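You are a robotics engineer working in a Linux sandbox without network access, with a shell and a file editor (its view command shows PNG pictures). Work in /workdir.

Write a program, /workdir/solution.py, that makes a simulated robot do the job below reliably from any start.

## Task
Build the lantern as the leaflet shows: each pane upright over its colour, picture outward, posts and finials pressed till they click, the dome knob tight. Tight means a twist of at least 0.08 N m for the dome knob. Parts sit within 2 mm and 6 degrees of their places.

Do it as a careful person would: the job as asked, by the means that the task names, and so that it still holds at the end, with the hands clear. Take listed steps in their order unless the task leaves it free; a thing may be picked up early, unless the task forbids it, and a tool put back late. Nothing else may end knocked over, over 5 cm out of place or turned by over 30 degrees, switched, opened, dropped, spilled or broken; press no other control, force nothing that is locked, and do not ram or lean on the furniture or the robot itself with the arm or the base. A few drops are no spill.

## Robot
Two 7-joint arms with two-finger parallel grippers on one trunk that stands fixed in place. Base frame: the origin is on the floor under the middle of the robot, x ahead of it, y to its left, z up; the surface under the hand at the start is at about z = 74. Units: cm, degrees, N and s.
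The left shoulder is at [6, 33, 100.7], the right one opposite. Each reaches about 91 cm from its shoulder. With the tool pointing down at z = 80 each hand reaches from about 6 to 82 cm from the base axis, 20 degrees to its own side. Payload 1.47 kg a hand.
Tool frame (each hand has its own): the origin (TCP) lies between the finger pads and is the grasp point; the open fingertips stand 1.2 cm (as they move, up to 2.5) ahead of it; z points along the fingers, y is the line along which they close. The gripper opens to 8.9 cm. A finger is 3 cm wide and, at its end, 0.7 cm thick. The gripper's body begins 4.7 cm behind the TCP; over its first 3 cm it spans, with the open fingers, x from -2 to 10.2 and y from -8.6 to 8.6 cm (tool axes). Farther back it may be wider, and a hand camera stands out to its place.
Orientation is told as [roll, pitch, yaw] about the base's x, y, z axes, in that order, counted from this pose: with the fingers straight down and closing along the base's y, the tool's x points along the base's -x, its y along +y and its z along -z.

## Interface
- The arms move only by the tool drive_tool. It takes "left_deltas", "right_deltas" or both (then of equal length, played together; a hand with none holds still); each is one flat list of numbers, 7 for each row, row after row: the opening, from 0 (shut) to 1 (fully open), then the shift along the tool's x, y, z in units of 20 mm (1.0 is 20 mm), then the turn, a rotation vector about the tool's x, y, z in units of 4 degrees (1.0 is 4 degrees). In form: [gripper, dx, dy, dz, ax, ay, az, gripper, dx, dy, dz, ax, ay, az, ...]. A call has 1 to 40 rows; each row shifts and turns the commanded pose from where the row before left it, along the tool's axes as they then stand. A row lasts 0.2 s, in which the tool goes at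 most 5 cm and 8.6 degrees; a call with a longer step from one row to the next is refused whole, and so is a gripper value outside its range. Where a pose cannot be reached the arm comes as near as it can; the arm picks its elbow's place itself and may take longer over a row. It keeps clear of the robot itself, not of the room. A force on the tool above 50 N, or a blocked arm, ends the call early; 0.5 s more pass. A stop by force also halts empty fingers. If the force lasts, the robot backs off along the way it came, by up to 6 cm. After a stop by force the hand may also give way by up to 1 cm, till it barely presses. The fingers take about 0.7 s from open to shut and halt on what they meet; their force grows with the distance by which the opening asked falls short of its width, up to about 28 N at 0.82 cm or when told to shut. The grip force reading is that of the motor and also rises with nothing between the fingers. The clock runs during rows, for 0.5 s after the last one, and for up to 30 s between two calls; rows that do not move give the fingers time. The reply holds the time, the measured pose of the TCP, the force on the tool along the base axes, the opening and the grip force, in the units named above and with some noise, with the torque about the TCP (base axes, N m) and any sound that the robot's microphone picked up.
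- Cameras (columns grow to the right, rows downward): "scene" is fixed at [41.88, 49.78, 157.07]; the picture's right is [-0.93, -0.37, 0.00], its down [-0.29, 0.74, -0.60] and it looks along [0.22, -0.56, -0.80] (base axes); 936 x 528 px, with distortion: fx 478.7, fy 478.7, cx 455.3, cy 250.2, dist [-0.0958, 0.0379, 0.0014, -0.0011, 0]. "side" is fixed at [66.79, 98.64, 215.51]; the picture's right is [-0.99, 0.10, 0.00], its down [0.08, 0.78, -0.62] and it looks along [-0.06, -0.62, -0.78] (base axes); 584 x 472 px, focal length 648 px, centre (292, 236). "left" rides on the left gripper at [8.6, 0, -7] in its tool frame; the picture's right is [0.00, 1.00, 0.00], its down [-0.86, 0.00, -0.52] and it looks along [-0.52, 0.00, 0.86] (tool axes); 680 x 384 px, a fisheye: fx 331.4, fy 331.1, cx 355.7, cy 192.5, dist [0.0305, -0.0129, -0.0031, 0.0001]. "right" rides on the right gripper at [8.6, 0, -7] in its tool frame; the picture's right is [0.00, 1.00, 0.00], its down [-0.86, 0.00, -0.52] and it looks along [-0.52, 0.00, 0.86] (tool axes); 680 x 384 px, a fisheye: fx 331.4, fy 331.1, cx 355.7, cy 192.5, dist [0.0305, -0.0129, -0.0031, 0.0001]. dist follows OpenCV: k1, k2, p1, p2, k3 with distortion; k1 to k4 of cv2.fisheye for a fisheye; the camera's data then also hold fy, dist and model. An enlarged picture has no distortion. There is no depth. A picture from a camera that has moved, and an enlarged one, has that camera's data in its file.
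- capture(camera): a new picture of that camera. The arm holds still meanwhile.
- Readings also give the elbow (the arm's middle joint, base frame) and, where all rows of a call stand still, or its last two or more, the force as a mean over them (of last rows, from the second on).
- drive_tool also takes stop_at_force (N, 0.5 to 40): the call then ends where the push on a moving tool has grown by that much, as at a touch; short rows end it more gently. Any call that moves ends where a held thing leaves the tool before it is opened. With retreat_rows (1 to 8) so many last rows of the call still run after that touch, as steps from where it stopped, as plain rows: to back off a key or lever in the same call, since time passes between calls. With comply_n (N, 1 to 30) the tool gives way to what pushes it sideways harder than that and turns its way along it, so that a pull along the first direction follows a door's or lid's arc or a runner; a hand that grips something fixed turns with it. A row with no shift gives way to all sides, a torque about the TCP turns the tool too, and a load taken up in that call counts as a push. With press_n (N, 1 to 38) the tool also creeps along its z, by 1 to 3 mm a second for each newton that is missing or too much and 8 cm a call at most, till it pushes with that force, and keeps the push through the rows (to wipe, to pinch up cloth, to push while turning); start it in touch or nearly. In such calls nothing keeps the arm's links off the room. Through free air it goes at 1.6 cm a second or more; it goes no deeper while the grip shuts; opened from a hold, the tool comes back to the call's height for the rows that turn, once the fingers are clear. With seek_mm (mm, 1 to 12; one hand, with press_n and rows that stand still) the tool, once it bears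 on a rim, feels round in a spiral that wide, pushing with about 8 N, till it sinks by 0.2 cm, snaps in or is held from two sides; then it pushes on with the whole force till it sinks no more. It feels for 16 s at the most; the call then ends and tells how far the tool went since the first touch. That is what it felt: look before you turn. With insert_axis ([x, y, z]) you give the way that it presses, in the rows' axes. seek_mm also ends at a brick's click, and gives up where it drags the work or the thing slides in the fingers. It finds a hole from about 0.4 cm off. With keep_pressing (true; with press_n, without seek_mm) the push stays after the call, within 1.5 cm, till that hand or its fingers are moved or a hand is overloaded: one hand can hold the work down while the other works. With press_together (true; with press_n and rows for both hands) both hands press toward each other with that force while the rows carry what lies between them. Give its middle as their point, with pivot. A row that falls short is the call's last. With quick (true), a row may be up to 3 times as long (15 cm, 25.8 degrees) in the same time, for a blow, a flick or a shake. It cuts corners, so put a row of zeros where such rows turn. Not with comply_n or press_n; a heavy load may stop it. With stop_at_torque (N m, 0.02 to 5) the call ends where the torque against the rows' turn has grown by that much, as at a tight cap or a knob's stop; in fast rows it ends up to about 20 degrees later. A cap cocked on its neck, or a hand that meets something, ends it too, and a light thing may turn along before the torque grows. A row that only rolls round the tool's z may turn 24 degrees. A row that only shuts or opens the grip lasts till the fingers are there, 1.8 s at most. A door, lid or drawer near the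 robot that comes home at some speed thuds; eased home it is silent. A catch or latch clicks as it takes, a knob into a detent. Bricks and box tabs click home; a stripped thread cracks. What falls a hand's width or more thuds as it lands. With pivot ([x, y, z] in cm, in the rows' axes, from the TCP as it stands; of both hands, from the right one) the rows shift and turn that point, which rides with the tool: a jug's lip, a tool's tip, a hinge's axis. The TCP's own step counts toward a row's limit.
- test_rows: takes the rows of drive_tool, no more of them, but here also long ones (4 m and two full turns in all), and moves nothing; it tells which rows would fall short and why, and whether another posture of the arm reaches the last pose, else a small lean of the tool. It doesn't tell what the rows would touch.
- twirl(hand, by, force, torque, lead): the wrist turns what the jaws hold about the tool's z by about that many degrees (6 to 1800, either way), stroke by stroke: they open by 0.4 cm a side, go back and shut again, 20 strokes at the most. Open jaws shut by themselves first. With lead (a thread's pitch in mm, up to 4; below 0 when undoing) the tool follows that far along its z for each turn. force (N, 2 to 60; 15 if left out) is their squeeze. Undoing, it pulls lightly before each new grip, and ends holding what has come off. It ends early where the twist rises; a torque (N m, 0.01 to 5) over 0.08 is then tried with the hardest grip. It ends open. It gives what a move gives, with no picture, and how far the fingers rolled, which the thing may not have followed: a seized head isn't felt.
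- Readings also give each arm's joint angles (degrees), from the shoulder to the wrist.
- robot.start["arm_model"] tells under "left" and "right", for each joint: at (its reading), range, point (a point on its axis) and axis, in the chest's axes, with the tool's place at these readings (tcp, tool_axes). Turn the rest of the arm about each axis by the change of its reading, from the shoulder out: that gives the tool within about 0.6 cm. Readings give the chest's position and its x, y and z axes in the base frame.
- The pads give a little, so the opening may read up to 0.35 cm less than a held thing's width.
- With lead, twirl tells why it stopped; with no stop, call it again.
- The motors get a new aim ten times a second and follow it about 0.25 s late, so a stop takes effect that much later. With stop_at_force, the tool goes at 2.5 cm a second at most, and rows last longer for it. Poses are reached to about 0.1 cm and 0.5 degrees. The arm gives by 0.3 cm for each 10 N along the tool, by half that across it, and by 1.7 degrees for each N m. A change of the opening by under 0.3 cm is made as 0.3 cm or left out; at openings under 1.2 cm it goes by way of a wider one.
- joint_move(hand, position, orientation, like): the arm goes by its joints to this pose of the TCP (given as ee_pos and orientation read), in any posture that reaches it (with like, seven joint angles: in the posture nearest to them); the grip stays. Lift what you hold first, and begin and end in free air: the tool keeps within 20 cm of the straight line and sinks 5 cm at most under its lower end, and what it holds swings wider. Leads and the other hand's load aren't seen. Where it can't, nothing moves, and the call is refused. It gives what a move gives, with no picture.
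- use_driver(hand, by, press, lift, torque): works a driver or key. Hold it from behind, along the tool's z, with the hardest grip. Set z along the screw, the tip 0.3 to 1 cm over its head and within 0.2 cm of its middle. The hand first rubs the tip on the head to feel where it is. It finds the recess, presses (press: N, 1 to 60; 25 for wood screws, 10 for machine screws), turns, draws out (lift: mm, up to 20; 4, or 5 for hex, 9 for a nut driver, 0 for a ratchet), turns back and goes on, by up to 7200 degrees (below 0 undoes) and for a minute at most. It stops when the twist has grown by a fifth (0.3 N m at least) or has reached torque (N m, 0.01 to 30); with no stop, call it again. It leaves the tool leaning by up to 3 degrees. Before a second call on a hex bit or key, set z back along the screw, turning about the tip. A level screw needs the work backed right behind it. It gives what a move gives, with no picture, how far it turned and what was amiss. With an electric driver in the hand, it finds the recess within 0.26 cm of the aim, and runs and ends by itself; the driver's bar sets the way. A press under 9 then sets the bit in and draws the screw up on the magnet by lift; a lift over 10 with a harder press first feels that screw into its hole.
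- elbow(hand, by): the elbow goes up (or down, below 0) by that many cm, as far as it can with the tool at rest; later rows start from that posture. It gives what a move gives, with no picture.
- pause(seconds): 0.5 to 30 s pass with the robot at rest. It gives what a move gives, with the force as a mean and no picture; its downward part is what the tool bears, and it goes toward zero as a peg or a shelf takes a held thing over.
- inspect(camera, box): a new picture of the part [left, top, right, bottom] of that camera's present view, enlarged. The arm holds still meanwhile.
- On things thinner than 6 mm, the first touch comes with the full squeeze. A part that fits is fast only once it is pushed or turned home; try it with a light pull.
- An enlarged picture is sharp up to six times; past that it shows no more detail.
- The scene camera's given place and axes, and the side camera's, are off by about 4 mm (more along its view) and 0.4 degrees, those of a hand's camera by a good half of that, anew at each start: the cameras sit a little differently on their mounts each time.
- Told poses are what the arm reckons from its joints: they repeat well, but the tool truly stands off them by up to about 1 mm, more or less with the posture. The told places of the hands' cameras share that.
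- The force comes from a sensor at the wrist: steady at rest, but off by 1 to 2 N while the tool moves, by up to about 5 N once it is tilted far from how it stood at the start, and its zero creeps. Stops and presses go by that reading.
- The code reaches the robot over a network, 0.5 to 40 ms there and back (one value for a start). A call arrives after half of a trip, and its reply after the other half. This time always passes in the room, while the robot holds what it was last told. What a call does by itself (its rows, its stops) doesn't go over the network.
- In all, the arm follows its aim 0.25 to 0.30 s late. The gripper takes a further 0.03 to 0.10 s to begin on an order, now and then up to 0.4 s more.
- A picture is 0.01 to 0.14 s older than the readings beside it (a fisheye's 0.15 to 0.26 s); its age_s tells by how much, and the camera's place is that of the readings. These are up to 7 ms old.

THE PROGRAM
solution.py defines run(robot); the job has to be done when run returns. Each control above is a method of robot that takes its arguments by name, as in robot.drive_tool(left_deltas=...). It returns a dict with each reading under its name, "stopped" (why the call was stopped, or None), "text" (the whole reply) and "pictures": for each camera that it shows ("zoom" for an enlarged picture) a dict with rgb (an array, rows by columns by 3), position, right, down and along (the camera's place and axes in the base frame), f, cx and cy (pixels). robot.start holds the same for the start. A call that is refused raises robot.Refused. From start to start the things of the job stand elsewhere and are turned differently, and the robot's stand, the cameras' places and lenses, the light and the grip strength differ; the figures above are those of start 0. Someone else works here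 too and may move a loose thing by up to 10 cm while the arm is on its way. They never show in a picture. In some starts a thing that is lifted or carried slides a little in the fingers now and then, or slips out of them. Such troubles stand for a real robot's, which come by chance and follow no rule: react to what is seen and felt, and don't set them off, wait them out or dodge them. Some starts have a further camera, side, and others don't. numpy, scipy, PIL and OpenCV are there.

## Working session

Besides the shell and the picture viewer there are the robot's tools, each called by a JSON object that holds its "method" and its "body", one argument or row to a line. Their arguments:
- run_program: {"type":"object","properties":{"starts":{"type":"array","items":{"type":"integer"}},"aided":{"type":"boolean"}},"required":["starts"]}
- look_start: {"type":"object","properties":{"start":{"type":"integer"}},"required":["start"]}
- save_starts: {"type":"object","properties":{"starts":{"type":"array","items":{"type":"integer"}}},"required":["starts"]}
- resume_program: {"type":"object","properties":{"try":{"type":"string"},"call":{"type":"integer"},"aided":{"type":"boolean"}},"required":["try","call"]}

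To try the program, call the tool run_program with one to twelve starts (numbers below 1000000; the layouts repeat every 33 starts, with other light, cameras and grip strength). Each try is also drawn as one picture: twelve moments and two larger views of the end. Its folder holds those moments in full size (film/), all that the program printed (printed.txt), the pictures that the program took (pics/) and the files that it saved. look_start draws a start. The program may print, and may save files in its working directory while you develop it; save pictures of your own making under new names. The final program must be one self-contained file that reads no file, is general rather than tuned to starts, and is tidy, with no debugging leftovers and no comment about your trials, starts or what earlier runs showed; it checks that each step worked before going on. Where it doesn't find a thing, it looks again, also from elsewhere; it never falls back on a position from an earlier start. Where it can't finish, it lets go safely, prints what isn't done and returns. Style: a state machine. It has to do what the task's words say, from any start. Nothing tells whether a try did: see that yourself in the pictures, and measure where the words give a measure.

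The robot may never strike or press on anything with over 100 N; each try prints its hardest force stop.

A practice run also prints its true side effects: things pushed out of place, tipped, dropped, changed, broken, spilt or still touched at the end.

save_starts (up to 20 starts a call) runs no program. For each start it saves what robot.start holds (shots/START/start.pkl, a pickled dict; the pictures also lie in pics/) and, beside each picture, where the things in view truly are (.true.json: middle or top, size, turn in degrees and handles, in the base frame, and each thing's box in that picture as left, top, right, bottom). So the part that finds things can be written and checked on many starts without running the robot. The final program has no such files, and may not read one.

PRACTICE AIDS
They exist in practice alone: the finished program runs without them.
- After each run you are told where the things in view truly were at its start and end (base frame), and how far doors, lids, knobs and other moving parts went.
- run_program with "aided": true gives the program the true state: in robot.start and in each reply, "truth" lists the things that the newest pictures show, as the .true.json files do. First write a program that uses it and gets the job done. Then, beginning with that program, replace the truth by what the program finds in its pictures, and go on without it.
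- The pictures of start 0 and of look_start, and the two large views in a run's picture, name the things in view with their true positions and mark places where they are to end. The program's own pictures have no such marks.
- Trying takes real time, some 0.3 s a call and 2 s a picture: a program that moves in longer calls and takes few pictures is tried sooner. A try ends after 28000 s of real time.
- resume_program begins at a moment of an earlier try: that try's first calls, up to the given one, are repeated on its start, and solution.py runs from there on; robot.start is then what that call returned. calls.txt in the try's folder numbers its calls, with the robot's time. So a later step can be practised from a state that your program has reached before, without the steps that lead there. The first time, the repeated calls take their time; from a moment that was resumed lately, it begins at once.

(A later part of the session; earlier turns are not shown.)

```bash
cd /workdir/dev; cat src/70_builder.py
```

```text
# ---------------------------------------------------------------------------------------------
# The state machine
# ---------------------------------------------------------------------------------------------

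PATIENCE = 14  # failures in a row after which the job is given up
FUMBLES = 3  # failures with a part in the hand after which it is set down
DETOURS = 8  # how often parts may be set down or held out in a row before that is a failure
TOUCH = 4.0  # N with which a part is felt into its place
PRESS = 45.0  # N up to which a post or a finial is pressed till it clicks
TWIST = 0.12  # N m to which the knob is tightened
SEARCH = [(0, 0), (-0.14, 0), (0.14, 0), (0, 0.14), (0, -0.14), (-0.26, 0), (0.26, 0), (0, 0.26),
          (0, -0.26)]


class State(Enum):
    SURVEY = auto()
    CHOOSE = auto()
    PICK = auto()
    SET_DOWN = auto()
    OFFER = auto()
    JOIN = auto()
    VERIFY = auto()
    FASTEN = auto()
    CHECK = auto()
    RECOVER = auto()
    FINISH = auto()
    DONE = auto()


class Builder:
    """Each state is a method of the same name that returns the next state or raises Trouble."""

    def __init__(self, robot):
        self.link = Link(robot)
        self.bench = Bench()
        self.pilot = Pilot(self.link, self.bench)
        self.planner = Planner(self.pilot, self.bench)
        self.job = None
        self.calibrated = False
        self.failures = self.fumbles = self.detours = self.presses = 0
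        self.silent = []

    def run(self):
        state = State.SURVEY
        while state is not State.DONE:
            self.planner.doubt = 0.5 * self.failures
            try:
                state = getattr(self, state.name.lower())()
            except Trouble as trouble:
                print(f"{state.name.lower()}: {trouble}")
                self.failures += 1
                self.fumbles = self.fumbles + 1 if self.pilot.holder else 0
                state = State.RECOVER if self.failures < PATIENCE else State.FINISH

    def survey(self):
        """Looks over the whole table, after a failure from other places, and finds every thing."""
        bench, pilot = self.bench, self.pilot
        shift = self.planner.dice.uniform(-1, 1, 3) * (3, 6, 2) * min(self.failures, 1)
        views = {hand: pilot.overview(hand, shift) for hand in pilot.hands}
        if not all(views.values()):
            raise Trouble("a hand cannot get to where it sees the table")
        if not self.calibrated:
            self.calibrate(views)
        missing = bench.survey(sum(views.values(), []))
        if missing and self.failures < 2:
            raise Trouble(f"the {missing[0].shape.name} is not to be seen")
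        return State.CHOOSE

    def calibrate(self, views):
        """Finds each camera's colour cast, and how it sits on its mount, by views of the base."""
        bench, base = self.bench, self.bench.base
        for hand in views:
            hand.gain = white_balance(views[hand])
        bench.find_bearings(Chart(sum(views.values(), [])))
        for hand in reversed(views):
            self.pilot.park(self.pilot.other(hand))
            hand.opening, hand.mount = 0.0, np.eye(4)
            pictures = views[hand] + self.pilot.circle_round(hand, base)
            if refine([base], pictures, NO_BOXES, base.pose, (0.3, 0.3, 0.08, 0.3, 0.3, 1.5),
                      (0.2, 0.2, 0.3, 0.4, 0.4, 0.4)) < GOOD_FIT:
                raise Trouble("the base is not where it was")
        bench.set_height(base.pose[2, 3])
        self.calibrated = True

    def choose(self):
        """Takes up the next step of the leaflet and plans it."""
        bench, planner, holder = self.bench, self.planner, self.pilot.holder
        if not all(part.fast for part in bench.members):
            return State.FASTEN
        if not bench.step:
            return State.CHECK
        for part in [holder.part] if holder else self.candidates():
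            if not holder and (part.shape.profile or part.fallen or self.failures):
                bench.find_again(part, list(itertools.islice(self.pilot.close_views(part, 5.0), 2)))
                if self.adopt(part):
                    return State.CHOOSE
            means = [planner.joining, planner.standing_up, planner.offering, planner.moving]
            if part not in bench.step:
                means = [planner.moving]
            elif self.fumbles >= FUMBLES:
                means.reverse()
            self.job = next(filter(None, (plan(part) for plan in means)), None)
            if self.job:
                return State[self.job.aim.name] if self.job.hand.part else State.PICK
        raise Trouble(f"the {bench.step[0].shape.name} is not to be seen or not to be gripped")

    def candidates(self):
        """The parts to take next: any that is in the lantern's way, then those of the step."""
        bench, planner = self.bench, self.planner
        loose = [part for part in bench.known(*bench.members) if part.shape.tint]
        early = [part for part in loose if clearance(part.boxes, bench.finished.boxes) < 0.3]
        if bench.step[0].shape is POST:
            early += [part for part in loose if part.shape.profile and planner.hemmed_in(part)]
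        parts = sorted((part for part in loose if part in bench.step), key=lambda part: (
            100 * part.lies + norm(flat(part.middle)) + 20 * planner.doubt * planner.dice.random()))
        return list(dict.fromkeys(early + parts))

    def adopt(self, part):
        """Counts a part as built in if it has come to rest in a seat."""
        bench, how = self.bench, HANDLING[part.shape.name]
        for seat in itertools.chain(*bench.free_seats(part)) if part in bench.step else ():
            pose = bench.seat_pose(seat)
            if is_at(part, moved(pose, Z * how.rest * (not part.fast)), 0.3, 4):
                part.seat, part.pose = seat, pose
                return True
        return False

    def pick(self):
        """Looks at the part from just before it, grips it, and lifts it free or takes it over."""
        bench, pilot, giver = self.bench, self.pilot, self.pilot.holder
        hand, part, grasp = self.job.hand, self.job.part, self.job.grasp
        hand.opening = grasp.opening
        pilot.follow(hand, self.job.way)
        if giver:
            bench.fit_held(giver, pilot.both_views(giver, part.corners))
        elif not bench.fit_loose(part, [zoom(hand, part.corners, 1.5)]):
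            raise Trouble(f"the {part.shape.name} is not where it was")
        lift = self.planner.lift(part)
        self.approach(hand, part.pose @ inv(grasp.hold))
        if grasp.flush:
            hand.feel_down(0.6, 1.5)
            hand.ease()
        hand.grip(0.0)
        if not -0.4 < hand.width - grasp.width < 0.3 or hand.width < grasp.width / 2:
            hand.let_go(grasp.opening, APPROACH)
            raise Trouble(f"the fingers did not close well on the {part.shape.name}")
        hand.part, hand.hold, hand.held_width = part, inv(hand.pose) @ part.pose, hand.width
        part.fast = not HANDLING[part.shape.name].fastened
        if giver:
            giver.let_go(giver.width + 1.6, APPROACH + 4)
        elif hand.shift(Z * lift, step=0.6):
            raise Trouble(f"the {part.shape.name} does not come free")
        return State[self.job.aim.name]

    @staticmethod
    def approach(hand, tool):
        """Brings the open fingers around a part."""
        hand.settle(backed(tool, APPROACH - 0.5), 0.06)
        hand.tare()
        hand.drive(blend(hand.pose, tool, shift=0.5), stop_at_force=8)
        if norm(hand.pose[:3, 3] - tool[:3, 3]) > 0.3:
            hand.let_go(hand.opening, APPROACH)
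            raise Trouble("the fingers met something on their way")
        hand.ease()

    def carry(self):
        """Takes the part over its goal."""
        low, high = self.job.heights
        self.pilot.travel(self.job.hand, self.over_goal(high), leeway(self.over_goal(low)))

    def over_goal(self, height):
        """The tool's pose with the part that it holds so high over its goal."""
        job = self.job
        goal = job.goal if job.seat is None else self.bench.seat_pose(job.seat)
        return moved(goal, Z * height) @ inv(job.hand.hold)

    def release(self):
        hand = self.job.hand
        hand.ease()
        hand.let_go(max(self.job.grasp.opening, hand.width + 1.0), APPROACH)
        self.fumbles = 0

    def count_detour(self):
        self.detours += 1
        if self.detours > DETOURS:
            raise Trouble(f"the {self.job.part.shape.name} does not get to where it can be built in")

    def set_down(self):
        """Sets the part down by touch. One that is set on its foot tips upright."""
        hand, part, goal = self.job.hand, self.job.part, self.job.goal
        self.carry()
        if part.shape is PANE and not part.lies:
            self.bench.fit_held(hand, self.pilot.both_views(hand, part.corners))
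            self.feel_in(1.6, 0.8)
        else:
            hand.tare()
            hand.feel_down(self.job.heights[1] - 0.8, TOUCH + 2, step=1.0)
            hand.ease()
            hand.tare()
        hand.feel_down(hand.pose[2, 3] - self.over_goal(-0.4)[2, 3], 1.5)
        if hand.pose[2, 3] - self.over_goal(0.0)[2, 3] > 1.5:
            raise Trouble(f"something is in the way of the {part.shape.name}")
        self.release()
        part.pose = levelled(goal, self.bench.mat_top) if part.shape.profile and not part.lies else goal
        self.count_detour()
        return State.CHOOSE

    def offer(self):
        """Holds the part out for the other hand, and looks how it sits and which way round."""
        hand, part = self.job.hand, self.job.part
        self.carry()
        self.bench.fit_held(hand, self.pilot.both_views(hand, part.corners))
        self.count_detour()
        return State.CHOOSE

    def join(self):
        """Lines the part up over its seat with both hands' cameras, feels it in and lets it go."""
        bench, hand, part = self.bench, self.job.hand, self.job.part
        how = HANDLING[part.shape.name]
        self.carry()
        for look in range(4):
            bench.fit_held(hand, bench.align(*self.pilot.both_views(hand, bench.scene(part))))
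            tool = self.over_goal(how.enter + 1.2)
            shift, turn = gap(tool, hand.pose), norm(spin_of(tool[:3, :3].T @ hand.pose[:3, :3]))
            if shift > 4 or turn > 15:
                raise Trouble(f"the {part.shape.name} has slid in the fingers")
            if look and shift < 0.5 and turn < 3:
                break
            hand.settle(moved(tool, Z * max(0.0, hand.pose[2, 3] - tool[2, 3])), 0.3)
            hand.settle(tool, 0.1)
        self.feel_in(how.enter, how.proof)
        clicks = self.link.clicks
        if how.proof > 1.0:
            hand.feel_down(how.proof - 0.6, TOUCH + 2, step=1.5)
        left = hand.feel_down(hand.pose[2, 3] - self.over_goal(how.rest - 0.8)[2, 3], TOUCH)
        part.fast = part.fast or self.link.clicks > clicks
        if left < 0.04:
            raise Trouble(f"the {part.shape.name} does not meet its seat")
        self.release()
        return State.VERIFY

    def feel_in(self, enter, proof):
        """Lowers the part from over the height at which it enters to that at which it surely is
        in, both counted from its goal. If it is stopped, it tries a little aside."""
        hand, start = self.job.hand, self.over_goal(enter + 0.3)
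        across = start[:3, 1]
        for along, aside in SEARCH:
            hand.settle(moved(start, along * np.cross(across, Z) + aside * across))
            hand.tare()
            if hand.feel_down(enter + 0.3 - proof, TOUCH) < 0.1:
                return
            hand.ease()
            hand.shift(Z * 0.4)
        raise Trouble(f"the {hand.part.shape.name} does not go in")

    def verify(self):
        """Looks, from several sides if need be, whether the part has stayed in its seat."""
        bench, part, seat = self.bench, self.job.part, self.job.seat
        rest = HANDLING[part.shape.name].rest * (not part.fast)
        views = itertools.chain([zoom(self.job.hand, bench.scene(part))],
                                itertools.islice(self.pilot.close_views(part, 8.0), 3))
        if not any(bench.sits(part, seat, rest, view) for view in views):
            raise Trouble(f"the {part.shape.name} is not in its place")
        part.seat, part.pose = seat, bench.seat_pose(seat)
        self.failures = self.detours = 0
        return State.CHOOSE

    def fasten(self):
        """Presses a post or a finial home with the fingertips, or screws the knob tight."""
        bench, pilot = self.bench, self.pilot
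        part = next(part for part in bench.members if not part.fast)
        screwed = part is bench.knob
        grasps = list(top_grasps(KNOB, [0]) if screwed else pressing_grasps(part.shape))
        for hand, grasp in self.planner.grips(part, grasps, 0.25):
            pilot.park(pilot.other(hand))
            hand.opening, tool = grasp.opening, part.pose @ inv(grasp.hold)
            if pilot.fly(hand, backed(tool, APPROACH), leeway(tool)):
                break
        else:
            raise Trouble(f"there is no way to fasten the {part.shape.name}")
        if not bench.fit_lantern([zoom(hand, bench.scene(part))]):
            raise Trouble("the lantern is not where it was")
        tool = moved(part.pose, Z * HANDLING[part.shape.name].rest) @ inv(grasp.hold)
        part.fast = self.screw(hand, tool) if screwed else self.press(hand, tool, part)
        hand.drive(blend(hand.pose, backed(hand.pose, APPROACH - 2), shift=1.5))
        if not part.fast:
            part.seat = None
            raise Trouble(f"the {part.shape.name} " + ("is not tight" if screwed else "did not click"))
        self.failures = self.presses = 0
        return State.CHOOSE

    def press(self, hand, tool, part):
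        """Tells whether the part is home: it clicked, or has borne the full force three times."""
        hand.settle(moved(tool, Z * 0.5), 0.08)
        hand.tare()
        clicks = self.link.clicks
        hand.feel_down(2.0, PRESS)
        self.presses += hand.force[2] > 0.8 * PRESS
        hand.ease()
        if self.link.clicks == clicks and self.presses >= 3:
            self.silent.append(part)
        return self.link.clicks > clicks or part in self.silent

    def screw(self, hand, tool):
        self.approach(hand, tool)
        for _ in range(5):
            reply = self.link.call("twirl", hand=hand.name, by=1080, force=15, torque=TWIST, lead=1.0)
            if "rose to the torque" in str(reply["stopped"]):
                return True
        return False

    def check(self):
        """Looks over the finished lantern once more."""
        bench = self.bench
        doubtful = [bench.roof, *bench.finials, bench.knob]
        for view in itertools.islice(self.pilot.close_views(bench.roof, 3.0), 4):
            doubtful = [part for part in doubtful if not bench.sits(part, part.seat, 0.0, view)]
            if not doubtful:
                return State.FINISH
        if bench.roof not in doubtful:
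            for part in doubtful:
                part.seat = None
        raise Trouble(f"the {doubtful[0].shape.name} is not in its place")

    def recover(self):
        """Takes the hands clear of everything. With a part in hand, it only looks for the lantern
        again; else it goes on to look over the whole table."""
        pilot = self.pilot
        for hand in pilot.hands:
            hand.drive([])
            pilot.rise(hand)
        for hand in pilot.hands:
            pilot.park(hand, afresh=self.failures > 2)
        if not pilot.holder:
            return State.SURVEY
        self.bench.find_lantern(Chart([snap(hand) for hand in pilot.hands]))
        return State.CHOOSE

    def finish(self):
        """Lowers a part that is still held, lets go, parks the hands and tells what is not done."""
        bench, pilot = self.bench, self.pilot
        for hand in pilot.hands:
            with contextlib.suppress(Trouble):
                if hand.part:
                    hand.tare()
                    hand.feel_down(heights(hand.part.boxes)[0] - bench.mat_top + 1, TOUCH + 2, step=1.0)
                    hand.let_go(hand.width + 1.6, APPROACH)
        for hand in pilot.hands:
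            with contextlib.suppress(Trouble):
                pilot.rise(hand)
                pilot.park(hand)
        undone = [f"{part.shape.name} not {'built in' if part.seat is None else 'fastened'}"
                  for part in itertools.chain(*bench.steps)
                  if part.seat is None or not part.fast or part in self.silent]
        print("Not done: " + ", ".join(undone) if undone else "The lantern is built.")
        return State.DONE


def run(robot):
    Builder(robot).run()
```

```bash
cd /workdir/dev; cat src/20_view.py src/30_shapes.py src/40_fit.py
```

```text
# ---------------------------------------------------------------------------------------------
# Pictures
# ---------------------------------------------------------------------------------------------

FINEST = 36  # pixels per cm; the models are no truer than that
MAT_COLOUR = np.array([0.79, 1.0, 0.83])
CREAM = np.array([0.355, 0.34, 0.305])

# How much a pixel has of each tint, from its channels as shares of the brightest one.
TINTS = {
    "gold": lambda r, g, b, light: ramp(np.minimum(r, g) - b, 0.25, 0.38),
    "yellow": lambda r, g, b, light: ramp(np.minimum(r, g) - b, 0.1, 0.2) * ramp(g, 0.66, 0.76),
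    "red": lambda r, g, b, light: ramp(r - g - 1.5 * np.maximum(g - b, 0), 0.22, 0.38),
    "blue": lambda r, g, b, light: ramp(b - r, 0.15, 0.3) * ramp(b - g, 0.0, 0.1),
    "green": lambda r, g, b, light: ramp(g - r, 0.25, 0.36) * ramp(g - b, 0.0, 0.1),
    "wood": lambda r, g, b, light: ramp(r - b, 0.08, 0.16) * ramp(r - g, 0.36, 0.26),
    "mat": lambda r, g, b, light: ramp(g - r, 0.03, 0.1) * ramp(g - b, 0.0, 0.05),
    "pale": lambda r, g, b, light: (ramp(np.ptp([r, g, b], 0), 0.3, 0.2) * ramp(g - r, 0.1, 0.04)
                                    * ramp(light, 0.15, 0.25)),
    "white": lambda r, g, b, light: ramp(np.ptp([r, g, b], 0), 0.15, 0.07) * ramp(light, 0.25, 0.4),
    "bright": lambda *pixel: np.max([TINTS[name](*pixel) for name in ("white", *SIDES)], 0)
}


class View:
    """A picture by a hand's camera. The camera's pose is corrected by the hand's mount."""

    def __init__(self, picture, hand):
        self.picture, self.hand, self.tool = picture, hand, hand.pose
        self.fingers = self.tool @ gripper(hand.width)[:SEEN_BOXES]
        self.load = hand.part.boxes if hand.part else NO_BOXES
        self.maps = {}

    @property
    def pose(self):
        return self.tool @ LENS @ self.hand.mount

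    @property
    def eye(self):
        return self.pose[:3, 3]

    def map(self, name):
        """The picture in balanced colours ("colour"), or how much of a tint each pixel has."""
        if name == "colour" and name not in self.maps:
            smooth = cv2.GaussianBlur(self.picture["rgb"].astype(np.float32), (0, 0), 0.8)
            gain = self.hand.gain.astype(np.float32)
            self.maps[name] = np.minimum(smooth * gain / 255, gain.min())
        elif name not in self.maps:
            light = self.map("colour").max(-1)
            shares = np.moveaxis(self.map("colour"), -1, 0) / (light + 0.04)
            self.maps[name] = TINTS[name](*shares, light)
        return self.maps[name]

    def pixels(self, points):
        return lens_pixels(self.picture, apply(inv(self.pose), points))

    def shows(self, pixels, margin):
        size = np.array(self.picture["rgb"].shape[1::-1])
        return ((pixels >= margin) & (pixels <= size - 1 - margin)).all(-1)

    def hues(self, points, blockers):
        """How the colour differs from cream at those of the points that the picture shows."""
        pixels = self.pixels(points)
        colours = sample(self.map("colour"), pixels[None])[0]
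        covered = hidden(self.eye, points, np.concatenate([self.fingers, blockers]))
        hues = colours / (colours.sum(1, keepdims=True) + 1e-6) - CREAM
        return hues[self.shows(pixels, 2) & ~covered]

    def painted(self, boxes):
        """An image with the height of the highest box's top wherever the picture shows a box."""
        ring = along_sides([(-1, -1), (1, -1), (1, 1), (-1, 1)], 6)
        faces = [np.insert(ring, axis, side, axis=1) for axis in range(3) for side in (-1, 1)]
        image = np.zeros(self.picture["rgb"].shape[:2], np.float32)
        for one in sorted(boxes[:, None], key=lambda one: heights(one)[1]):
            for face in self.pixels(apply(one[0], faces)):
                cv2.fillPoly(image, [np.round(face).astype(np.int32)], heights(one)[1])
        return image


def along_sides(corners, count):
    """So many points on each side of a polygon."""
    corners = np.array(corners, float)
    points = np.linspace(corners, np.roll(corners, -1, 0), count, endpoint=False, axis=1)
    return points.reshape(-1, corners.shape[-1])


def lens_pixels(camera, points):
    """Pixel coordinates of points that are given in the camera's own axes."""
    x, y, z = np.moveaxis(points, -1, 0)
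    radius = np.hypot(x, y) + 1e-9
    theta = np.arctan2(radius, z)
    if camera.get("model") == "fisheye":
        bent = theta * np.polyval([*camera["dist"][::-1], 1.0], np.minimum(theta, 1.3) ** 2)
    else:
        bent = np.tan(np.minimum(theta, 1.45))
    return np.stack([camera["cx"] + camera["f"] * x * bent / radius,
                     camera["cy"] + camera.get("fy", camera["f"]) * y * bent / radius], -1)


def sample(image, pixels, border=cv2.BORDER_REPLICATE):
    """The image's values at a grid of pixel coordinates."""
    return cv2.remap(image, pixels.astype(np.float32), None, cv2.INTER_LINEAR, borderMode=border)


def white_balance(views):
    """The gains that give the mat its known colour in these pictures of one camera."""
    pixels = np.concatenate([view.picture["rgb"].reshape(-1, 3) for view in views]).astype(float)
    greenish = pixels[(pixels[:, 1] > 1.07 * pixels[:, [0, 2]].max(1)) & (pixels[:, 1] > 50)]
    if len(greenish) < 1000:
        raise Trouble("the mat is not to be seen")
    colour = np.median(greenish, 0)
    return MAT_COLOUR * colour[1] / colour


def reduced(picture, focal):
    """The picture scaled down to this focal length, if its own is longer."""
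    scale = min(1.0, focal / picture["f"])
    rgb = cv2.resize(picture["rgb"], None, fx=scale, fy=scale, interpolation=cv2.INTER_AREA)
    return {"rgb": rgb, "f": picture["f"] * scale,
            **{key: (picture[key] + 0.5) * scale - 0.5 for key in ("cx", "cy")}}


def snap(hand):
    return View(hand.link.call("capture", camera=hand.name)["pictures"][hand.name], hand)


def zoom(hand, points, margin=1.0):
    """An enlarged picture by the hand's camera of the points and so many cm around them."""
    camera = hand.camera
    local = apply(inv(hand.pose @ LENS @ hand.mount), np.reshape(points, (-1, 3)))
    pixels = lens_pixels(camera, local)
    pad = margin * camera["f"] / np.linalg.norm(local, axis=1).min()
    height, width = camera["rgb"].shape[:2]
    low = np.clip(pixels.min(0) - pad, 0, [width - 40, height - 40])
    high = np.clip(pixels.max(0) + pad, low + 40, [width, height])
    reply = hand.link.call("inspect", camera=hand.name, box=[int(v) for v in (*low, *high)])
    return View(reduced(reply["pictures"]["zoom"], FINEST * local[:, 2].mean()), hand)


# ---------------------------------------------------------------------------------------------
# Models of the things. Each has its origin in the middle of its underside, and z up.
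# ---------------------------------------------------------------------------------------------

@dataclass(eq=False)
class Shape:
    """What a kind of thing looks like and how much room it takes. A part also has a width at which
    it is gripped, and a tint that the points of its core have from every side."""

    name: str
    boxes: list
    edges: list = ()
    width: float = 0.0
    tint: str = None
    core: np.ndarray = None
    profile: list = None

    def __post_init__(self):
        self.boxes = np.array(self.boxes)
        self.middle = self.boxes[0][:3, 3]


@dataclass(eq=False)
class Thing:
    """A thing in the room. A part that is built in has its seat, which is its pose on the base,
    and is fast unless it has yet to be pressed or screwed home."""

    shape: Shape
    pose: np.ndarray = None
    seat: np.ndarray = None
    fast: bool = True

    @property
    def boxes(self):
        return self.pose @ self.shape.boxes

    @property
    def middle(self):
        return apply(self.pose, self.shape.middle)

    @property
    def corners(self):
        cube = np.array(list(itertools.product((-1, 1), repeat=3)))
        return np.concatenate([apply(one, cube) for one in self.boxes])

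    @property
    def tilt(self):
        return angle(self.pose[:3, 2], Z)

    @property
    def fallen(self):
        return self.tilt > 10

    @property
    def lies(self):
        return self.tilt > 45


def edge_samples(starts, ends, one, other, centre):
    """Points along edges, each with the normals of the edge's two faces and the way inward."""
    samples = []
    for start, end, first, second in zip(*(np.reshape(a, (-1, 3)) for a in (starts, ends, one, other))):
        length = norm(end - start)
        count = 1 if length < 0.28 else max(4, int(np.sqrt(length) * 7))
        for share in (np.arange(count) + 0.75) / (count + 0.5):
            point = start + share * (end - start)
            samples.append([point, first, second, centre - point])
    return np.array(samples)


def loft(tint, rings):
    """The edges of a body that is spanned by rings of corners, the lowest ring first."""
    rings = np.array(rings, float)
    after = np.roll(rings, -1, 1)
    sides = after - rings
    faces = unit(np.cross(sides[:-1] + sides[1:], rings[1:] - rings[:-1]))
    cap = np.broadcast_to(Z, rings[:1].shape)
    layers = np.concatenate([-cap, faces, cap])
    return tint, edge_samples([*rings, *rings[:-1]], [*after, *rings[1:]], [*layers[:-1], *faces],
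                              [*layers[1:], *np.roll(faces, 1, 1)], rings.mean((0, 1)))


def rectangle(half_x, half_y, z=0.0):
    return np.array([(-half_x, -half_y, z), (half_x, -half_y, z),
                     (half_x, half_y, z), (-half_x, half_y, z)])


def circle(radius, z=0.0, sides=48):
    return np.array([radius * level(360 * k / sides) + z * Z for k in range(sides)])


def core(*rings):
    """Points on rings, each given by its height and radius."""
    return np.concatenate([circle(radius, z, 8) for z, radius in rings])


def block(tint, half_x, half_y, bottom, top):
    return loft(tint, [rectangle(half_x, half_y, bottom), rectangle(half_x, half_y, top)])


def revolved(tint, profile):
    return loft(tint, [circle(radius, z) for z, radius in profile])


def marking(tint, corners, place):
    """The outline of a patch of colour in the plane z = 0 of the place."""
    starts = apply(place, corners + 0.01 * Z)
    ends, normal = np.roll(starts, -1, 0), place[:3, 2]
    outward = 1e-3 * unit(np.cross(ends - starts, normal))
    return tint, edge_samples(starts, ends, outward + normal, outward - normal, starts.mean(0))


def turned(degrees, position=(0, 0, 0)):
    return frame(spin(Z * degrees), position)


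SIDES = {"blue": 0, "green": 90, "red": 180, "yellow": 270}
QUARTERS = [turned(degrees) for degrees in SIDES.values()]
CORNER = 4.7
MAT_THICKNESS = 0.8

MAT = Shape("mat", [column(16.0, 33.5, 0.0, MAT_THICKNESS)],
            [marking("mat", rectangle(16.0, 33.5), turned(0, Z * MAT_THICKNESS))])
TABLE = Shape("table", [column(90.0, 120.0, -5.0, 0.0)])
LANTERN = Shape("lantern", [column(6.3, 6.3, 0.0, 15.5)])
LEAFLET = Shape("leaflet", [frame(spin(Y * 15)) @ box((-0.5, -23, 0), (14, 23, 32))])
POST_RACK = Shape("post rack", [column(2.4, 10.4, 0.0, 1.5)], [block("wood", 2.4, 10.4, 0.0, 1.5)])
PANE_RACK = Shape("pane rack", [column(2.6, 10.8, 0.0, 0.6), box((0.3, -10.8, 0), (1.4, 10.8, 2.2)),
                                box((-1.4, -10.8, 0), (-0.3, 10.8, 2.2))],
                  [block("wood", 2.6, 10.8, 0.0, 0.6)])

BASE = Shape("base", [column(6.2, 6.2, 0.0, 2.0)],
             [marking(tint, rectangle(0.456, 3.5), turned(side) @ turned(0, (5.5, 0, 2.0)))
              for tint, side in SIDES.items()])

TEA_LIGHT_PROFILE = [(0.0, 1.9), (2.05, 1.9)]
TEA_LIGHT = Shape("tea light", [column(1.9, 1.9, 0.0, 2.05), column(0.5, 0.5, 2.05, 3.7)],
                  [revolved("pale", TEA_LIGHT_PROFILE)], 3.75,
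                  "pale", core((0.2, 1.7), (1.85, 1.7), (2.8, 0.2)), TEA_LIGHT_PROFILE)


def post_edges():
    """The outline of a post, without the ends of its grooves, and that of its tenon."""
    _, body = loft("gold", [rectangle(half, half, z) for z, half in ((0, 0.8), (9.85, 0.8), (10, 0.72))])
    _, tenon = block("wood", 0.55, 0.55, -0.9, 0.0)
    return [("gold", body[np.abs(body[:, 0, :2]).min(1) > 0.3]), ("wood", tenon[tenon[:, 0, 2] < -0.1])]


POST = Shape("post", [column(0.8, 0.8, 0.0, 10.0), column(0.55, 0.55, -0.9, 0.0)], post_edges(), 1.6,
             "gold", core((0.3, 0.6), (2.5, 0.6), (7.5, 0.6), (9.7, 0.6)))


def pane_edges():
    """The outline of a pane, those of its four narrow faces, and that of its picture's field."""
    end = frame(np.column_stack([X, -Z, Y]), (0, 4.25, 4.95))
    field = np.array([(2.97, 1.05, 0), (2.97, 6.4, 0), (2.3, 7.45, 0), (0.85, 8.3, 0), (0, 9.1, 0)])
    return [block(None, 0.15, 4.25, 0.0, 9.9),
            marking("pale", np.concatenate([field, field[-2::-1] * (-1, 1, 1)]),
                    frame(np.column_stack([Y, Z, X]), X * 0.15)),
            *(marking("pale", rectangle(0.15, half), flip @ place) for flip in FLIPS[::2]
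              for half, place in ((4.25, turned(0, Z * 9.9)), (4.95, end)))]


# A pane's picture faces along x. Its border has the pane's colour, the field within is cream.
FLIPS = [frame(spin(axis * 180), Z * 4.95) @ turned(0, -Z * 4.95) for axis in (0 * X, Z, X, Y)]
PANE = Shape("pane", [column(0.15, 4.25, 0.0, 9.9)], pane_edges(), 0.3, "bright",
             along_sides([(0, -3.8, 0.45), (0, 3.8, 0.45), (0, 3.8, 9.45), (0, -3.8, 9.45)], 8))
PANE_BORDER = [(0.15, side * y, z) for side in (-1, 1)
               for y, z in ((3.9, 3.5), (3.9, 6.5), (2.7, 8.4), (2.2, 8.7), (3.4, 9.0))]
PANE_FIELD = [(0.15, side * y, z) for side in (-1, 1) for y, z in ((2.5, 1.5), (2.0, 1.4), (2.2, 6.6))]
PANE_HUES = {"green": (-0.5, 0.85, -0.35), "blue": (-0.65, -0.1, 0.75), "red": (0.8, -0.45, -0.35),
             "yellow": (0.5, 0.3, -0.8)}

ROOF = Shape("roof", [column(6.2, 6.2, 0.8, 1.4), column(3.7, 3.7, 0.0, 0.8), column(3.0, 3.0, 1.4, 3.0),
                      column(1.7, 1.7, 3.0, 4.6), column(0.3, 0.3, 4.6, 5.6)],
             [block("red", 6.2, 6.2, 0.8, 1.4),
              *(marking("yellow", circle(0.25, sides=8), quarter @ turned(0, (4.66, y, 1.4)))
                for quarter in QUARTERS for y in (-1.82, 1.82))], 3.4,
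             "red", np.concatenate([along_sides(rectangle(5.7, 5.7, 1.1), 6), core((4.2, 1.3))]))

FINIAL_PROFILE = [(0.0, 0.78), (0.1, 0.85), (0.55, 0.85), (1.0, 0.85), (1.2, 0.9), (1.45, 0.84),
                  (1.7, 0.72), (1.95, 0.57), (2.22, 0.36), (2.45, 0.19), (2.68, 0.11), (2.8, 0.08)]
FINIAL = Shape("finial", [column(0.85, 0.85, 0.0, 1.9), column(0.4, 0.4, 1.9, 2.8)],
               [revolved("gold", FINIAL_PROFILE)], 1.75,
               "gold", core((0.15, 0.7), (1.3, 0.7), (2.3, 0.1)), FINIAL_PROFILE)

KNOB_PROFILE = [(0.0, 1.3), (0.1, 1.37), (1.5, 1.37), (1.75, 1.4), (2.05, 1.3), (2.5, 1.0),
                (2.9, 0.7), (3.25, 0.3), (3.6, 0.17), (3.8, 0.1)]
KNOB = Shape("dome knob", [column(1.37, 1.37, 0.0, 2.6), column(0.7, 0.7, 2.6, 3.8)],
             [revolved("gold", KNOB_PROFILE)], 2.8,
             "gold", core((0.15, 1.2), (1.8, 1.2), (3.1, 0.2)), KNOB_PROFILE)


# ---------------------------------------------------------------------------------------------
# Fitting models to pictures
# ---------------------------------------------------------------------------------------------

def outline(thing, view, blockers):
    """For each tint, the points of the thing's outline that the view shows, with their normals."""
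    fingers = grown(view.fingers, 0.08)
    own = grown(thing.boxes, 0.004) if thing.shape.profile is None else NO_BOXES
    for tint in {tint for tint, _ in thing.shape.edges}:
        samples = np.concatenate([part for name, part in thing.shape.edges if name == tint])
        points, one, other, inward = (samples @ thing.pose[:3, :3].T).swapaxes(0, 1)
        points = points + thing.pose[:3, 3]
        rays = points - view.eye
        first, second = (one * rays).sum(1, keepdims=True), (other * rays).sum(1, keepdims=True)
        normals = unit(np.abs(second) * one + np.abs(first) * other)
        pixel = np.linalg.norm(rays, axis=1) / view.picture["f"]
        room = -(inward * normals).sum(1) / pixel
        keep = np.flatnonzero(((first * second)[:, 0] < 0) & (room > 1.5))
        keep = keep[view.shows(view.pixels(points[keep]), 4)
                    & ~hidden(view.eye, points[keep], fingers)
                    & ~hidden(view.eye, points[keep] - 0.2 * unit(rays[keep]), blockers)
                    & ~hidden(view.eye, points[keep], own, inside=False)]
        if len(keep):
            yield tint, points[keep], normals[keep], pixel[keep]


def edges_near(view, tint, points, normals, pixel, reach):
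    """The three likeliest edges across the outline at each point: offsets in pixels, and scores."""
    steps = np.arange(-reach - 4, reach + 5)
    pixels = view.pixels(points[:, None] + (normals * pixel[:, None])[:, None] * steps[:, None])
    colours = sample(view.map("colour"), pixels)
    change = (np.linalg.norm(colours[:, 2:] - colours[:, :-2], axis=-1)
              / (colours[:, 1:-1].max(-1) + 0.2))
    before, here, after = change[:, 2:-4], change[:, 3:-3], change[:, 4:-2]
    scores = (here > before) * (here >= after) * here ** 2 / (here ** 2 + 0.07 ** 2)
    if tint:
        amount = sample(view.map(tint), pixels)
        inner, outer = np.maximum(amount[:, :-8], amount[:, 2:-6]), amount[:, 8:]
        scores *= (0.3 + 0.7 * inner) * (1 - 0.6 * outer)
    else:
        scores *= 0.7
    offsets = steps[4:-4] + 0.5 * (after - before) / np.maximum(2 * here - before - after, 1e-6)
    best = np.argsort(-scores * np.exp(-0.5 * (steps[4:-4] / reach) ** 2), axis=1)[:, :3]
    return np.take_along_axis(offsets, best, 1), np.take_along_axis(scores, best, 1)


def measure(things, views, blockers, pivot, sigma):
    """Edges near the things' outlines, and how the outlines move with the unknowns of refine."""
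    found = []
    for view, thing in itertools.product(views, things):
        others = [other.boxes for other in things if other is not thing]
        for tint, points, normals, pixel in outline(thing, view, np.concatenate([blockers, *others])):
            columns = []
            for place, sign in ((pivot, 1), (view.pose, -1)):
                arms, ways = apply(inv(place), points), sign * normals @ place[:3, :3]
                columns += [ways, np.radians(np.cross(arms, ways))]
            slopes = np.column_stack([np.hstack(columns) / pixel[:, None], np.ones(len(points))])
            reach = int(np.clip(2.5 * np.linalg.norm(slopes * sigma, axis=1).max(), 4, 120))
            found.append((slopes, *edges_near(view, tint, points, normals, pixel, reach)))
    return [np.concatenate(part) for part in zip(*found)]


def agreement(slopes, offsets, scores, changes, blur):
    """How well each point of the outline lies on an edge, for each of the changes."""
    misses = (changes @ slopes.T)[..., None] - offsets
    return scores * np.exp(-0.5 * (misses / blur) ** 2)


def refine(things, views, blockers, pivot, sigma, mount=np.zeros(6), rounds=3):
    """Moves the things as one body until their outlines lie on edges of the pictures.

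    The unknowns are a shift and a turn in the pivot's axes, with the spreads sigma; a correction
    of the camera's mount, with the spreads mount; and a swelling of the outline by blur. Tells
    what share of the outline lies on edges of the right tint in the end.
    """
    sigma = np.r_[sigma, mount, 0.6] + 1e-6
    total, support = np.zeros(13), 0.0
    for narrow in (1.0, 0.25, 0.08)[:rounds]:
        found = measure(things, views, blockers, pivot, sigma * narrow)
        if not found or len(found[0]) < 12:
            return 0.0
        slopes, offsets, scores = found
        spread = np.linalg.norm(slopes * sigma * narrow, axis=1, keepdims=True)
        draws = np.random.default_rng(0).normal(size=(1500, 13))
        few = slice(None, None, 1 + len(slopes) // 150)
        fits = agreement(slopes[few], offsets[few], scores[few], draws * sigma * narrow,
                         0.3 * spread[few] + 1.0).max(-1).mean(-1)
        odds = fits - 0.01 * ((draws * narrow + total / sigma) ** 2).sum(1)
        change = draws[np.argmax(odds)] * sigma * narrow
        for share in (0.3, 0.3, 0.2, 0.2, 0.1, 0.1, 0.05, 0.0, 0.0):
            blur = share * spread + 1.2
            weights = agreement(slopes, offsets, scores, change, blur)
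            weights *= scores / (weights.sum(1, keepdims=True) + 0.15) / blur ** 2
            weights *= min(1.0, 120 * len(views) / len(slopes))
            matrix = (slopes.T * weights.sum(1)) @ slopes + np.diag(sigma ** -2)
            change = np.linalg.solve(matrix, slopes.T @ (weights * offsets).sum(1) - total / sigma ** 2)
        support = agreement(slopes, offsets, scores, change, 1.5).max(-1).mean()
        total[:12] += change[:12]
        motion = nudged(pivot, change[:6]) @ inv(pivot)
        for thing in things:
            thing.pose = rigid(motion @ thing.pose)
        pivot = moved(pivot, pivot[:3, :3] @ change[:3])
        views[0].hand.mount = nudged(views[0].hand.mount, change[6:12])
    return float(support)
```

```bash
cd /workdir/dev; cat src/45_search.py src/60_pilot.py
```

```text
# ---------------------------------------------------------------------------------------------
# Searching the table
# ---------------------------------------------------------------------------------------------

@dataclass
class Stance:
    """One way in which a thing rests on the table, and how it is found.

    Probes are (tint, weight, points) around the place where it rests; a weight below 0 asks for
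    the tint's absence. They are tried at each of the turns. Starts are the poses over that place
    from which the fit sets out, each with the spreads of a shift and a turn in the thing's axes.
    """

    probes: list
    turns: range
    starts: list


def inside_outside(tint, half_x, half_y, z, margin=0.7):
    return [(tint, sign, along_sides(rectangle(half_x - sign * margin, half_y - sign * margin, z), 5))
            for sign in (1, -1)]


def small_part_stance(shape):
    """Upright, or lying with any heading."""
    radius, length = shape.width / 2, shape.profile[-1][0]
    lying = frame(spin(Y * 90), (-0.4 * length, 0, radius))
    return Stance([("gold", 1, circle(0.6 * radius, 1.1 * radius, 8)),
                   ("gold", -1, circle(2.3 * radius, 1.1 * radius, 12))], range(1),
                  [(np.eye(4), (0.3, 0.3, 0.3, 1, 1, 0)),
                   *((turned(degrees) @ lying, (0.3, 0.3, 0.3, 12, 12, 0)) for degrees in ANY_TURN)])


def rack_stance(half_x, half_y):
    """On the mat."""
    (_, _, inside), (_, _, outside) = inside_outside("wood", half_x, half_y, 1.0)
    return Stance([("wood", 0.5, inside), ("mat", -1.5, inside), ("mat", 1, outside)],
                  range(0, 180, 4), LEVEL)


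ANY_TURN = range(0, 360, 30)
LEVEL = [(np.eye(4), (0.3, 0.3, 0.02, 0.2, 0.2, 2.5))]
IN_SLOT = (0.15, 0.5, 0.02, 0.3, 2, 1.5)
ASKEW = (0.3, 0.3, 0.3, 4, 4, 4)
STANCES = {
    MAT.name: [Stance(inside_outside("mat", 16.0, 33.5, MAT_THICKNESS), range(-12, 13, 2),
                      [(np.eye(4), (0.5, 0.5, 0, 0, 0, 1))])],
    BASE.name: [Stance([(tint, 0.25, apply(turned(side), [(5.5, y, 2.0) for y in (-3, -1, 1, 3)]))
                        for tint, side in SIDES.items()], range(0, 360, 5), LEVEL)],
    ROOF.name: [Stance(inside_outside("red", 6.1, 6.1, 1.4), range(0, 90, 5), LEVEL)],
    POST.name: [Stance([("gold", 1, [(0, 0, z) for z in (3, 5, 7, 9, 11)]),
                        ("gold", -0.7, circle(1.9, 11, 8)), ("gold", -0.3, [(0, 0, 14)])], range(1),
                       [(turned(degrees, Z * 1.5), (0.3, 0.3, 0.02, 0.7, 0.7, 10))
                        for degrees in (0, 30, 60)])],
    PANE.name: [],
    POST_RACK.name: [rack_stance(2.4, 10.4)],
    PANE_RACK.name: [rack_stance(2.6, 10.8)],
    LEAFLET.name: [Stance([("white", sign, [(sign * x, y, 0) for x in (0.5, 1.5) for y in range(-23, 24, 2)])
                           for sign in (1, -1)], range(-40, 41, 2), LEVEL)],
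    TEA_LIGHT.name: [Stance([("white", 1, circle(1.3, 2.0, 8)), ("white", -1, circle(3.0, 2.0, 12))],
                            range(1), [(np.eye(4), (0.4, 0.4, 0.4, 8, 8, 0))])],
    KNOB.name: [small_part_stance(KNOB)],
    FINIAL.name: [small_part_stance(FINIAL)],
}


def best_fit(thing, starts, views, blockers):
    """Fits the thing from each of the starts, a pose and its spreads, and keeps the best fit."""
    if not thing.shape.edges:
        thing.pose = starts[0][0]
        return 1.0
    for rounds in (1, 3):
        fits = []
        for thing.pose, sigma in starts:
            pivot = frame(thing.pose[:3, :3], thing.middle)
            support = refine([thing], views, blockers, pivot, sigma, rounds=rounds)
            fits.append((support, thing.pose, sigma))
        fits.sort(key=lambda fit: -fit[0])
        starts = [fit[1:] for fit in fits[:3]]
    support, thing.pose, _ = fits[0]
    return support


def read_picture(pane, views, blockers):
    """Turns the pane's pose the way round that its picture shows, and tells the hue of its border.
    In doubt, the pane has its top up and is as it was."""
    readings = []
    for pose, unchanged in zip(pane.pose @ FLIPS, (0.1, 0, 0, 0)):
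        clearness, hue = unchanged + 0.15 * pose[2, 2], np.zeros(3)
        for view in views:
            facing = max(0.0, unit(view.eye - pane.middle) @ pose[:3, 0])
            border, field = (view.hues(apply(pose, points), blockers)
                             for points in (PANE_BORDER, PANE_FIELD))
            if len(border) > 2 and len(field) > 1:
                bold = [ramp(np.linalg.norm(hues, axis=1), 0.05, 0.1).mean() for hues in (border, field)]
                clearness += facing * (bold[0] - bold[1] - 0.15)
                hue += facing * border.mean(0)
        readings.append((clearness, hue, pose))
    _, hue, pane.pose = max(readings, key=lambda reading: reading[0])
    return hue


class Chart:
    """The table from above, as several views show it. A thing that is covered hides what is lower
    than it, and in a search for a tint that it has itself, also what is in front of it."""

    CELL = 0.25
    SKY = 1e3

    def __init__(self, views, low=(20, -60), high=(95, 60)):
        self.views = views
        x, y = np.meshgrid(*(np.arange(a, b, self.CELL) for a, b in zip(low, high)), indexing="ij")
        self.points = np.stack([x, y, np.zeros_like(x)], -1)
        self.floors, self.labels = [], []
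        for view in views:
            camera = view.picture
            rows, columns = np.indices(camera["rgb"].shape[:2])
            rim = np.hypot(columns - camera["cx"], rows - camera["cy"]) > 1.03 * camera["f"]
            hand = view.painted(grown(np.concatenate([view.fingers, view.load]), 0.15)) > 0
            self.floors.append(np.float32(self.SKY) * (rim | hand))
            self.labels.append(np.zeros_like(rows))

    def cover(self, thing):
        for view, floor, label in zip(self.views, self.floors, self.labels):
            patch = view.painted(grown(thing.boxes, 0.2))
            label[patch > floor] = label.max() + 1
            np.maximum(floor, patch, out=floor)

    def evidence(self, tint, points):
        """For each point of a grid, the share of the views that show the tint there."""
        seen, count = 0.0, 0.4
        for view, floor, label in zip(self.views, self.floors, self.labels):
            alike = np.bincount(label.ravel(), view.map(tint).ravel() - 0.25) > 0
            floor = np.where(alike[label] & (label > 0), np.float32(self.SKY), floor)
            pixels = view.pixels(points)
            valid = view.shows(pixels, 0) & (points[..., 2] > sample(floor, pixels) - 0.3)
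            seen, count = seen + valid * sample(view.map(tint), pixels), count + valid
        return (seen / count).astype(np.float32)

    def peaks(self, scores, apart):
        """The cells with the best scores, each so many cm from the ones before."""
        while scores.max() > 0.15:
            cell = np.unravel_index(np.argmax(scores), scores.shape)
            yield cell
            cv2.circle(scores, (int(cell[1]), int(cell[0])), int(apart / self.CELL), -1, -1)

    def places(self, stance, near=None):
        """The poses at which the probes agree with the views, the best first."""
        pad = int(40 / self.CELL)
        rows, columns = self.points.shape[:2]
        layers = {(tint, point[2]) for tint, _, points in stance.probes for point in points}
        layers = {(tint, z): np.pad(self.evidence(tint, self.points + Z * z), pad) for tint, z in layers}
        best, turns = np.full((2, rows, columns), -1.0, np.float32)
        for degrees in stance.turns:
            score = np.zeros((rows, columns), np.float32)
            for tint, weight, points in stance.probes:
                cells = np.round(apply(turned(degrees), points) / self.CELL).astype(int) + pad
                score += weight / len(points) * sum(layers[tint, point[2]][i:i + rows, j:j + columns]
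                                                    for point, (i, j, _) in zip(points, cells))
            score = cv2.GaussianBlur(score, (0, 0), 1.0)
            turns[score > best] = degrees
            best = np.maximum(best, score)
        if near is not None:
            best[np.linalg.norm(self.points[..., :2] - near[:2], axis=-1) > 16] = -1
        return (turned(turns[cell], self.points[cell]) for cell in self.peaks(best, 3))

    def clues(self, tint, near):
        """Points, at any height up to the lantern's, that have the tint in the most views."""
        rises = np.array([0.5, 1.2, 3.0, 5.0, 8.0, 12.2, 13.5])
        layers = np.array([cv2.GaussianBlur(self.evidence(tint, self.points + Z * rise), (0, 0), 1.5)
                           for rise in rises])
        scores = layers.max(0) - 0.008 * np.linalg.norm(self.points - near, axis=-1).astype(np.float32)
        return (self.points[cell] + Z * rises[layers.argmax(0)[cell]] for cell in self.peaks(scores, 5))

    def hunt(self, shape, clue):
        """Starts for the fit of a part that lies anyhow at the clue. Random poses are bred till its
        core has its tint in the views; the turned poses that do nearly as well are starts too."""
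        def scores(turns, middles):
            points = points_of_core @ turns.as_matrix().swapaxes(1, 2) + middles[:, None]
            return (self.evidence(shape.tint, points) * (points[..., 2] > lowest)).mean(1)

        dice, lowest = np.random.default_rng(0), self.points[..., 2].min() - 0.1
        points_of_core = shape.core - shape.middle
        size = np.linalg.norm(points_of_core, axis=1).max()
        turns, middles = Rotation.random(1500, dice), clue + 0.5 * size * dice.normal(size=(1500, 3))
        for spread in (*np.geomspace(0.3, 0.02, 12), 0.0):
            parents = np.repeat(np.argsort(-scores(turns, middles))[:40], 20)
            changes = spread * dice.normal(size=(len(parents), 6)) * dice.random((len(parents), 1))
            turns = Rotation.from_rotvec(2 * changes[:, 3:]) * turns[parents]
            middles = middles[parents] + size * changes[:, :3]
        turns = turns[0] * Rotation.create_group("O")
        twins = scores(turns, middles[:1])
        return [(frame(turn, middles[0] - turn @ shape.middle), (0.3, 0.3, 0.3, *[25 / size] * 2, 12))
                for turn in turns[twins > twins.max() - 0.1].as_matrix()]


# ---------------------------------------------------------------------------------------------
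# Moving through free space
# ---------------------------------------------------------------------------------------------

SAG = 2.4  # how far a part may slide down in the fingers on its way
PARKED_JOINTS = [-15, -48, 0, 133, 24, 87, 107]

# Turn and lean of the tool, and the place of its camera, for pictures of the whole table.
OVERVIEWS = {
    "right": [(0, -8, (24, -24, 116)), (180, 36, (52, -24, 118)), (180, 36, (52, -2, 118))],
    "left": [(0, -8, (24, 0, 116)), (0, -8, (20, 16, 108)), (0, -8, (24, 30, 116)),
             (180, 36, (52, 22, 118))],
}


def looking(rotation, target, distance):
    """The pose at which the tool has this rotation and its camera looks at the target."""
    camera = rotation @ LENS[:3]
    return frame(rotation, target - distance * camera[:, 2] - camera[:, 3])


def easiest(options):
    """The options, each a cost and some values, without the impossible ones, the cheapest first."""
    ranked = sorted(options, key=lambda option: option[0])
    return [option[1:] for option in ranked if np.isfinite(option[0])]


class Pilot:
    """Takes the hands from place to place. While one works, the other is parked and looks on."""

    def __init__(self, link, bench):
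        self.bench = bench
        self.hands = [Hand(link, "right"), Hand(link, "left")]

    @property
    def holder(self):
        """The hand that holds a part, if one does."""
        return next((hand for hand in self.hands if hand.part), None)

    def other(self, hand):
        return self.hands[hand is self.hands[0]]

    def in_the_way(self, hand):
        """The boxes of the other hand, unless it is or can be parked."""
        other = self.other(hand)
        return other.pose @ other.body if other.part else NO_BOXES

    def arcs(self, start, goal, body, load, things):
        """Ways across, each as its two ends and how far it bends aside. An empty hand goes over
        everything. A load is kept low and taken round things, so that it cannot fall far."""
        bench, body = self.bench, np.concatenate([body, load])
        ceiling = bench.ceiling(things) + SAG * bool(len(load))
        low = [(bench.mat_top + SAG + rise, 0, bend) for rise in (1.2, 4, 8) if len(load)
               for bend in (0, 0.2, -0.2, 0.45, -0.45)]
        for height, inward, bend in (*low, (ceiling + 1, 0, 0), (ceiling + 1, 7, 0), (ceiling + 5, 14, 0)):
            yield [moved(pose, Z * max(0.0, height - heights(pose @ body)[0]) - X * inward)
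                   for pose in (start, goal)], bend

    def routes(self, hand, start, joints, goal, body, load, things, boxes=NO_BOXES):
        """Ways up, across and down that are free of the things and the boxes, each with the
        joint angles at its end."""
        chain, obstacles = hand.chain, np.concatenate([boxes_of(things), boxes])
        for ends, bend in self.arcs(start, goal, body, load, things):
            ends = [chain.within_reach(pose) for pose in ends]
            legs = blend(start, ends[0], shift=1.0) + blend(ends[1], goal, shift=1.0)
            if clearance(swept(legs, np.concatenate([body, load])), obstacles) < 0.1:
                continue
            up, down = blend(start, ends[0]), blend(ends[1], goal)
            arrival = chain.follow(up + blend(*ends) + down, joints)
            if arrival is None:
                continue
            for _, roll in sorted((abs(arrival[6] + roll), roll) for roll in (-360, 0, 360)):
                if abs(arrival[6] + roll) > 205:
                    break
                over = blend(*ends, roll * chain.roll_sense, shift=2.5 if len(load) else 4.0)
                aside = bend * np.cross(Z, ends[1][:3, 3] - ends[0][:3, 3])
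                over = [chain.within_reach(moved(pose, aside * np.sin(np.pi * (k + 1) / len(over))))
                        for k, pose in enumerate(over)]
                sagged = swept([moved(pose, -Z * SAG) for pose in over], load)
                if clearance(np.concatenate([swept(over, body), sagged]), obstacles) > 0.8:
                    yield up + up[-1:] + over + over[-1:] + down, arrival + np.eye(7)[6] * roll

    def follow(self, hand, way):
        hand.parked = False
        if hand.drive(way, rest=4):
            raise Trouble(f"the {hand.name} hand was stopped on its way")
        hand.settle(way[-1], 0.3)

    def fly(self, hand, goal, then=()):
        """Takes the hand to the goal, by a way from which it can go on through further poses.
        Tells whether there was such a way."""
        for way, _ in self.routes(hand, hand.pose, hand.joints, goal, hand.body, hand.load,
                                  self.bench.known(hand.part), self.in_the_way(hand)):
            if hand.can_follow([*thinned(way, 36), *then]):
                self.follow(hand, way)
                return True
        return False

    def travel(self, hand, goal, then):
        self.park(self.other(hand))
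        if not self.fly(hand, goal, then):
            raise Trouble(f"the {hand.name} hand finds no way")

    def park(self, hand, afresh=False):
        """Takes an empty hand out of the way, to where its camera sees the lantern. If afresh, or
        if there is no other way, the arm also swings back to its first posture."""
        if hand.part or hand.parked and not afresh:
            return
        base = self.bench.base.pose
        x, y = (54.0, 0.0) if base is None else base[:2, 3]
        eye = np.array([max(x - 26, 28), y + 40 * hand.side, 116])
        goal = frame(axes(Z, (x, y, 85) - eye), eye) @ inv(LENS)
        hand.opening = FULL_OPENING
        if not (hand.parked or self.fly(hand, goal)):
            height = self.bench.ceiling(self.bench.known()) + 7
            rise = max(0.0, height - heights(hand.pose @ hand.body)[0])
            hand.drive(blend(hand.pose, hand.chain.within_reach(moved(hand.pose, Z * rise))))
            if heights(hand.pose @ hand.body)[0] < height - 1:
                raise Trouble(f"the {hand.name} hand finds no way aside")
            afresh = True
        if afresh:
            hand.swing(goal, PARKED_JOINTS)
        hand.parked = True

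    def rise(self, hand):
        """Takes the hand straight up till it is clear of everything."""
        hand.ease()
        obstacles = boxes_of([self.bench.table, *self.bench.known(hand.part)])
        for _ in range(8):
            if clearance(hand.pose @ np.concatenate([hand.body, hand.load]), obstacles) > 1.5:
                return
            hand.drive(blend(hand.pose, hand.chain.within_reach(moved(hand.pose, 2 * Z)), shift=1.0))

    def overview(self, hand, shift):
        """Pictures of the table on the hand's side, from places that are so far off the usual."""
        self.park(self.other(hand))
        hand.opening = 0.0
        return [snap(hand) for turn, lean, eye in OVERVIEWS[hand.name]
                if self.fly(hand, looking(aimed(turn, lean), eye + shift, 0))]

    def both_views(self, hand, points):
        """Enlarged pictures of the points by this hand's camera and by the other one's."""
        views = [zoom(one, points) for one in (hand, self.other(hand))]
        for view, one in zip(views, (self.other(hand), hand)):
            view.fingers = np.concatenate([view.fingers, one.pose @ one.body])
        return views

    def circle_round(self, hand, thing):
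        """Enlarged pictures of a thing, with the tool turned four ways."""
        poses = [looking(spin(Y * -lean) @ aimed(turn), thing.middle, 27) for turn, lean
                 in ((180, 30), (90 * hand.side, 15), (0, 0), (-90 * hand.side, 15))]
        return [zoom(hand, thing.corners, 0.8) for pose in poses
                if self.fly(hand, hand.chain.within_reach(pose))]

    def close_views(self, thing, margin):
        """Enlarged pictures of a thing and so many cm around it, each from another direction."""
        hand = min(self.hands, key=lambda hand: norm(hand.chain.shoulder - thing.middle)
                   + 12 * hand.parked)
        self.park(self.other(hand))
        hand.opening = FULL_OPENING
        obstacles, blockers = boxes_of(self.bench.known()), self.bench.blockers(thing)
        options = []
        for turn, lean, distance in itertools.product(range(0, 360, 30), (0, -20, 20), (24, 30)):
            pose = looking(aimed(turn, lean), thing.middle, distance)
            eye = apply(pose, LENS[:3, 3])
            cost = (hand.chain.effort(pose) + 0.1 * distance + 0.02 * abs(lean)
                    + 0.003 * norm(spin_of(pose[:3, :3].T @ hand.pose[:3, :3]))
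                    + 8 * hidden(eye, (thing.corners + thing.middle) / 2, blockers).mean())
            options.append((cost, pose, eye - thing.middle))
        directions = []
        for pose, direction in easiest(options):
            if (all(angle(direction, other) > 38 for other in directions)
                    and clearance(pose @ hand.body, obstacles) > 1.5 and self.fly(hand, pose)):
                directions.append(direction)
                yield zoom(hand, thing.corners, margin)
```

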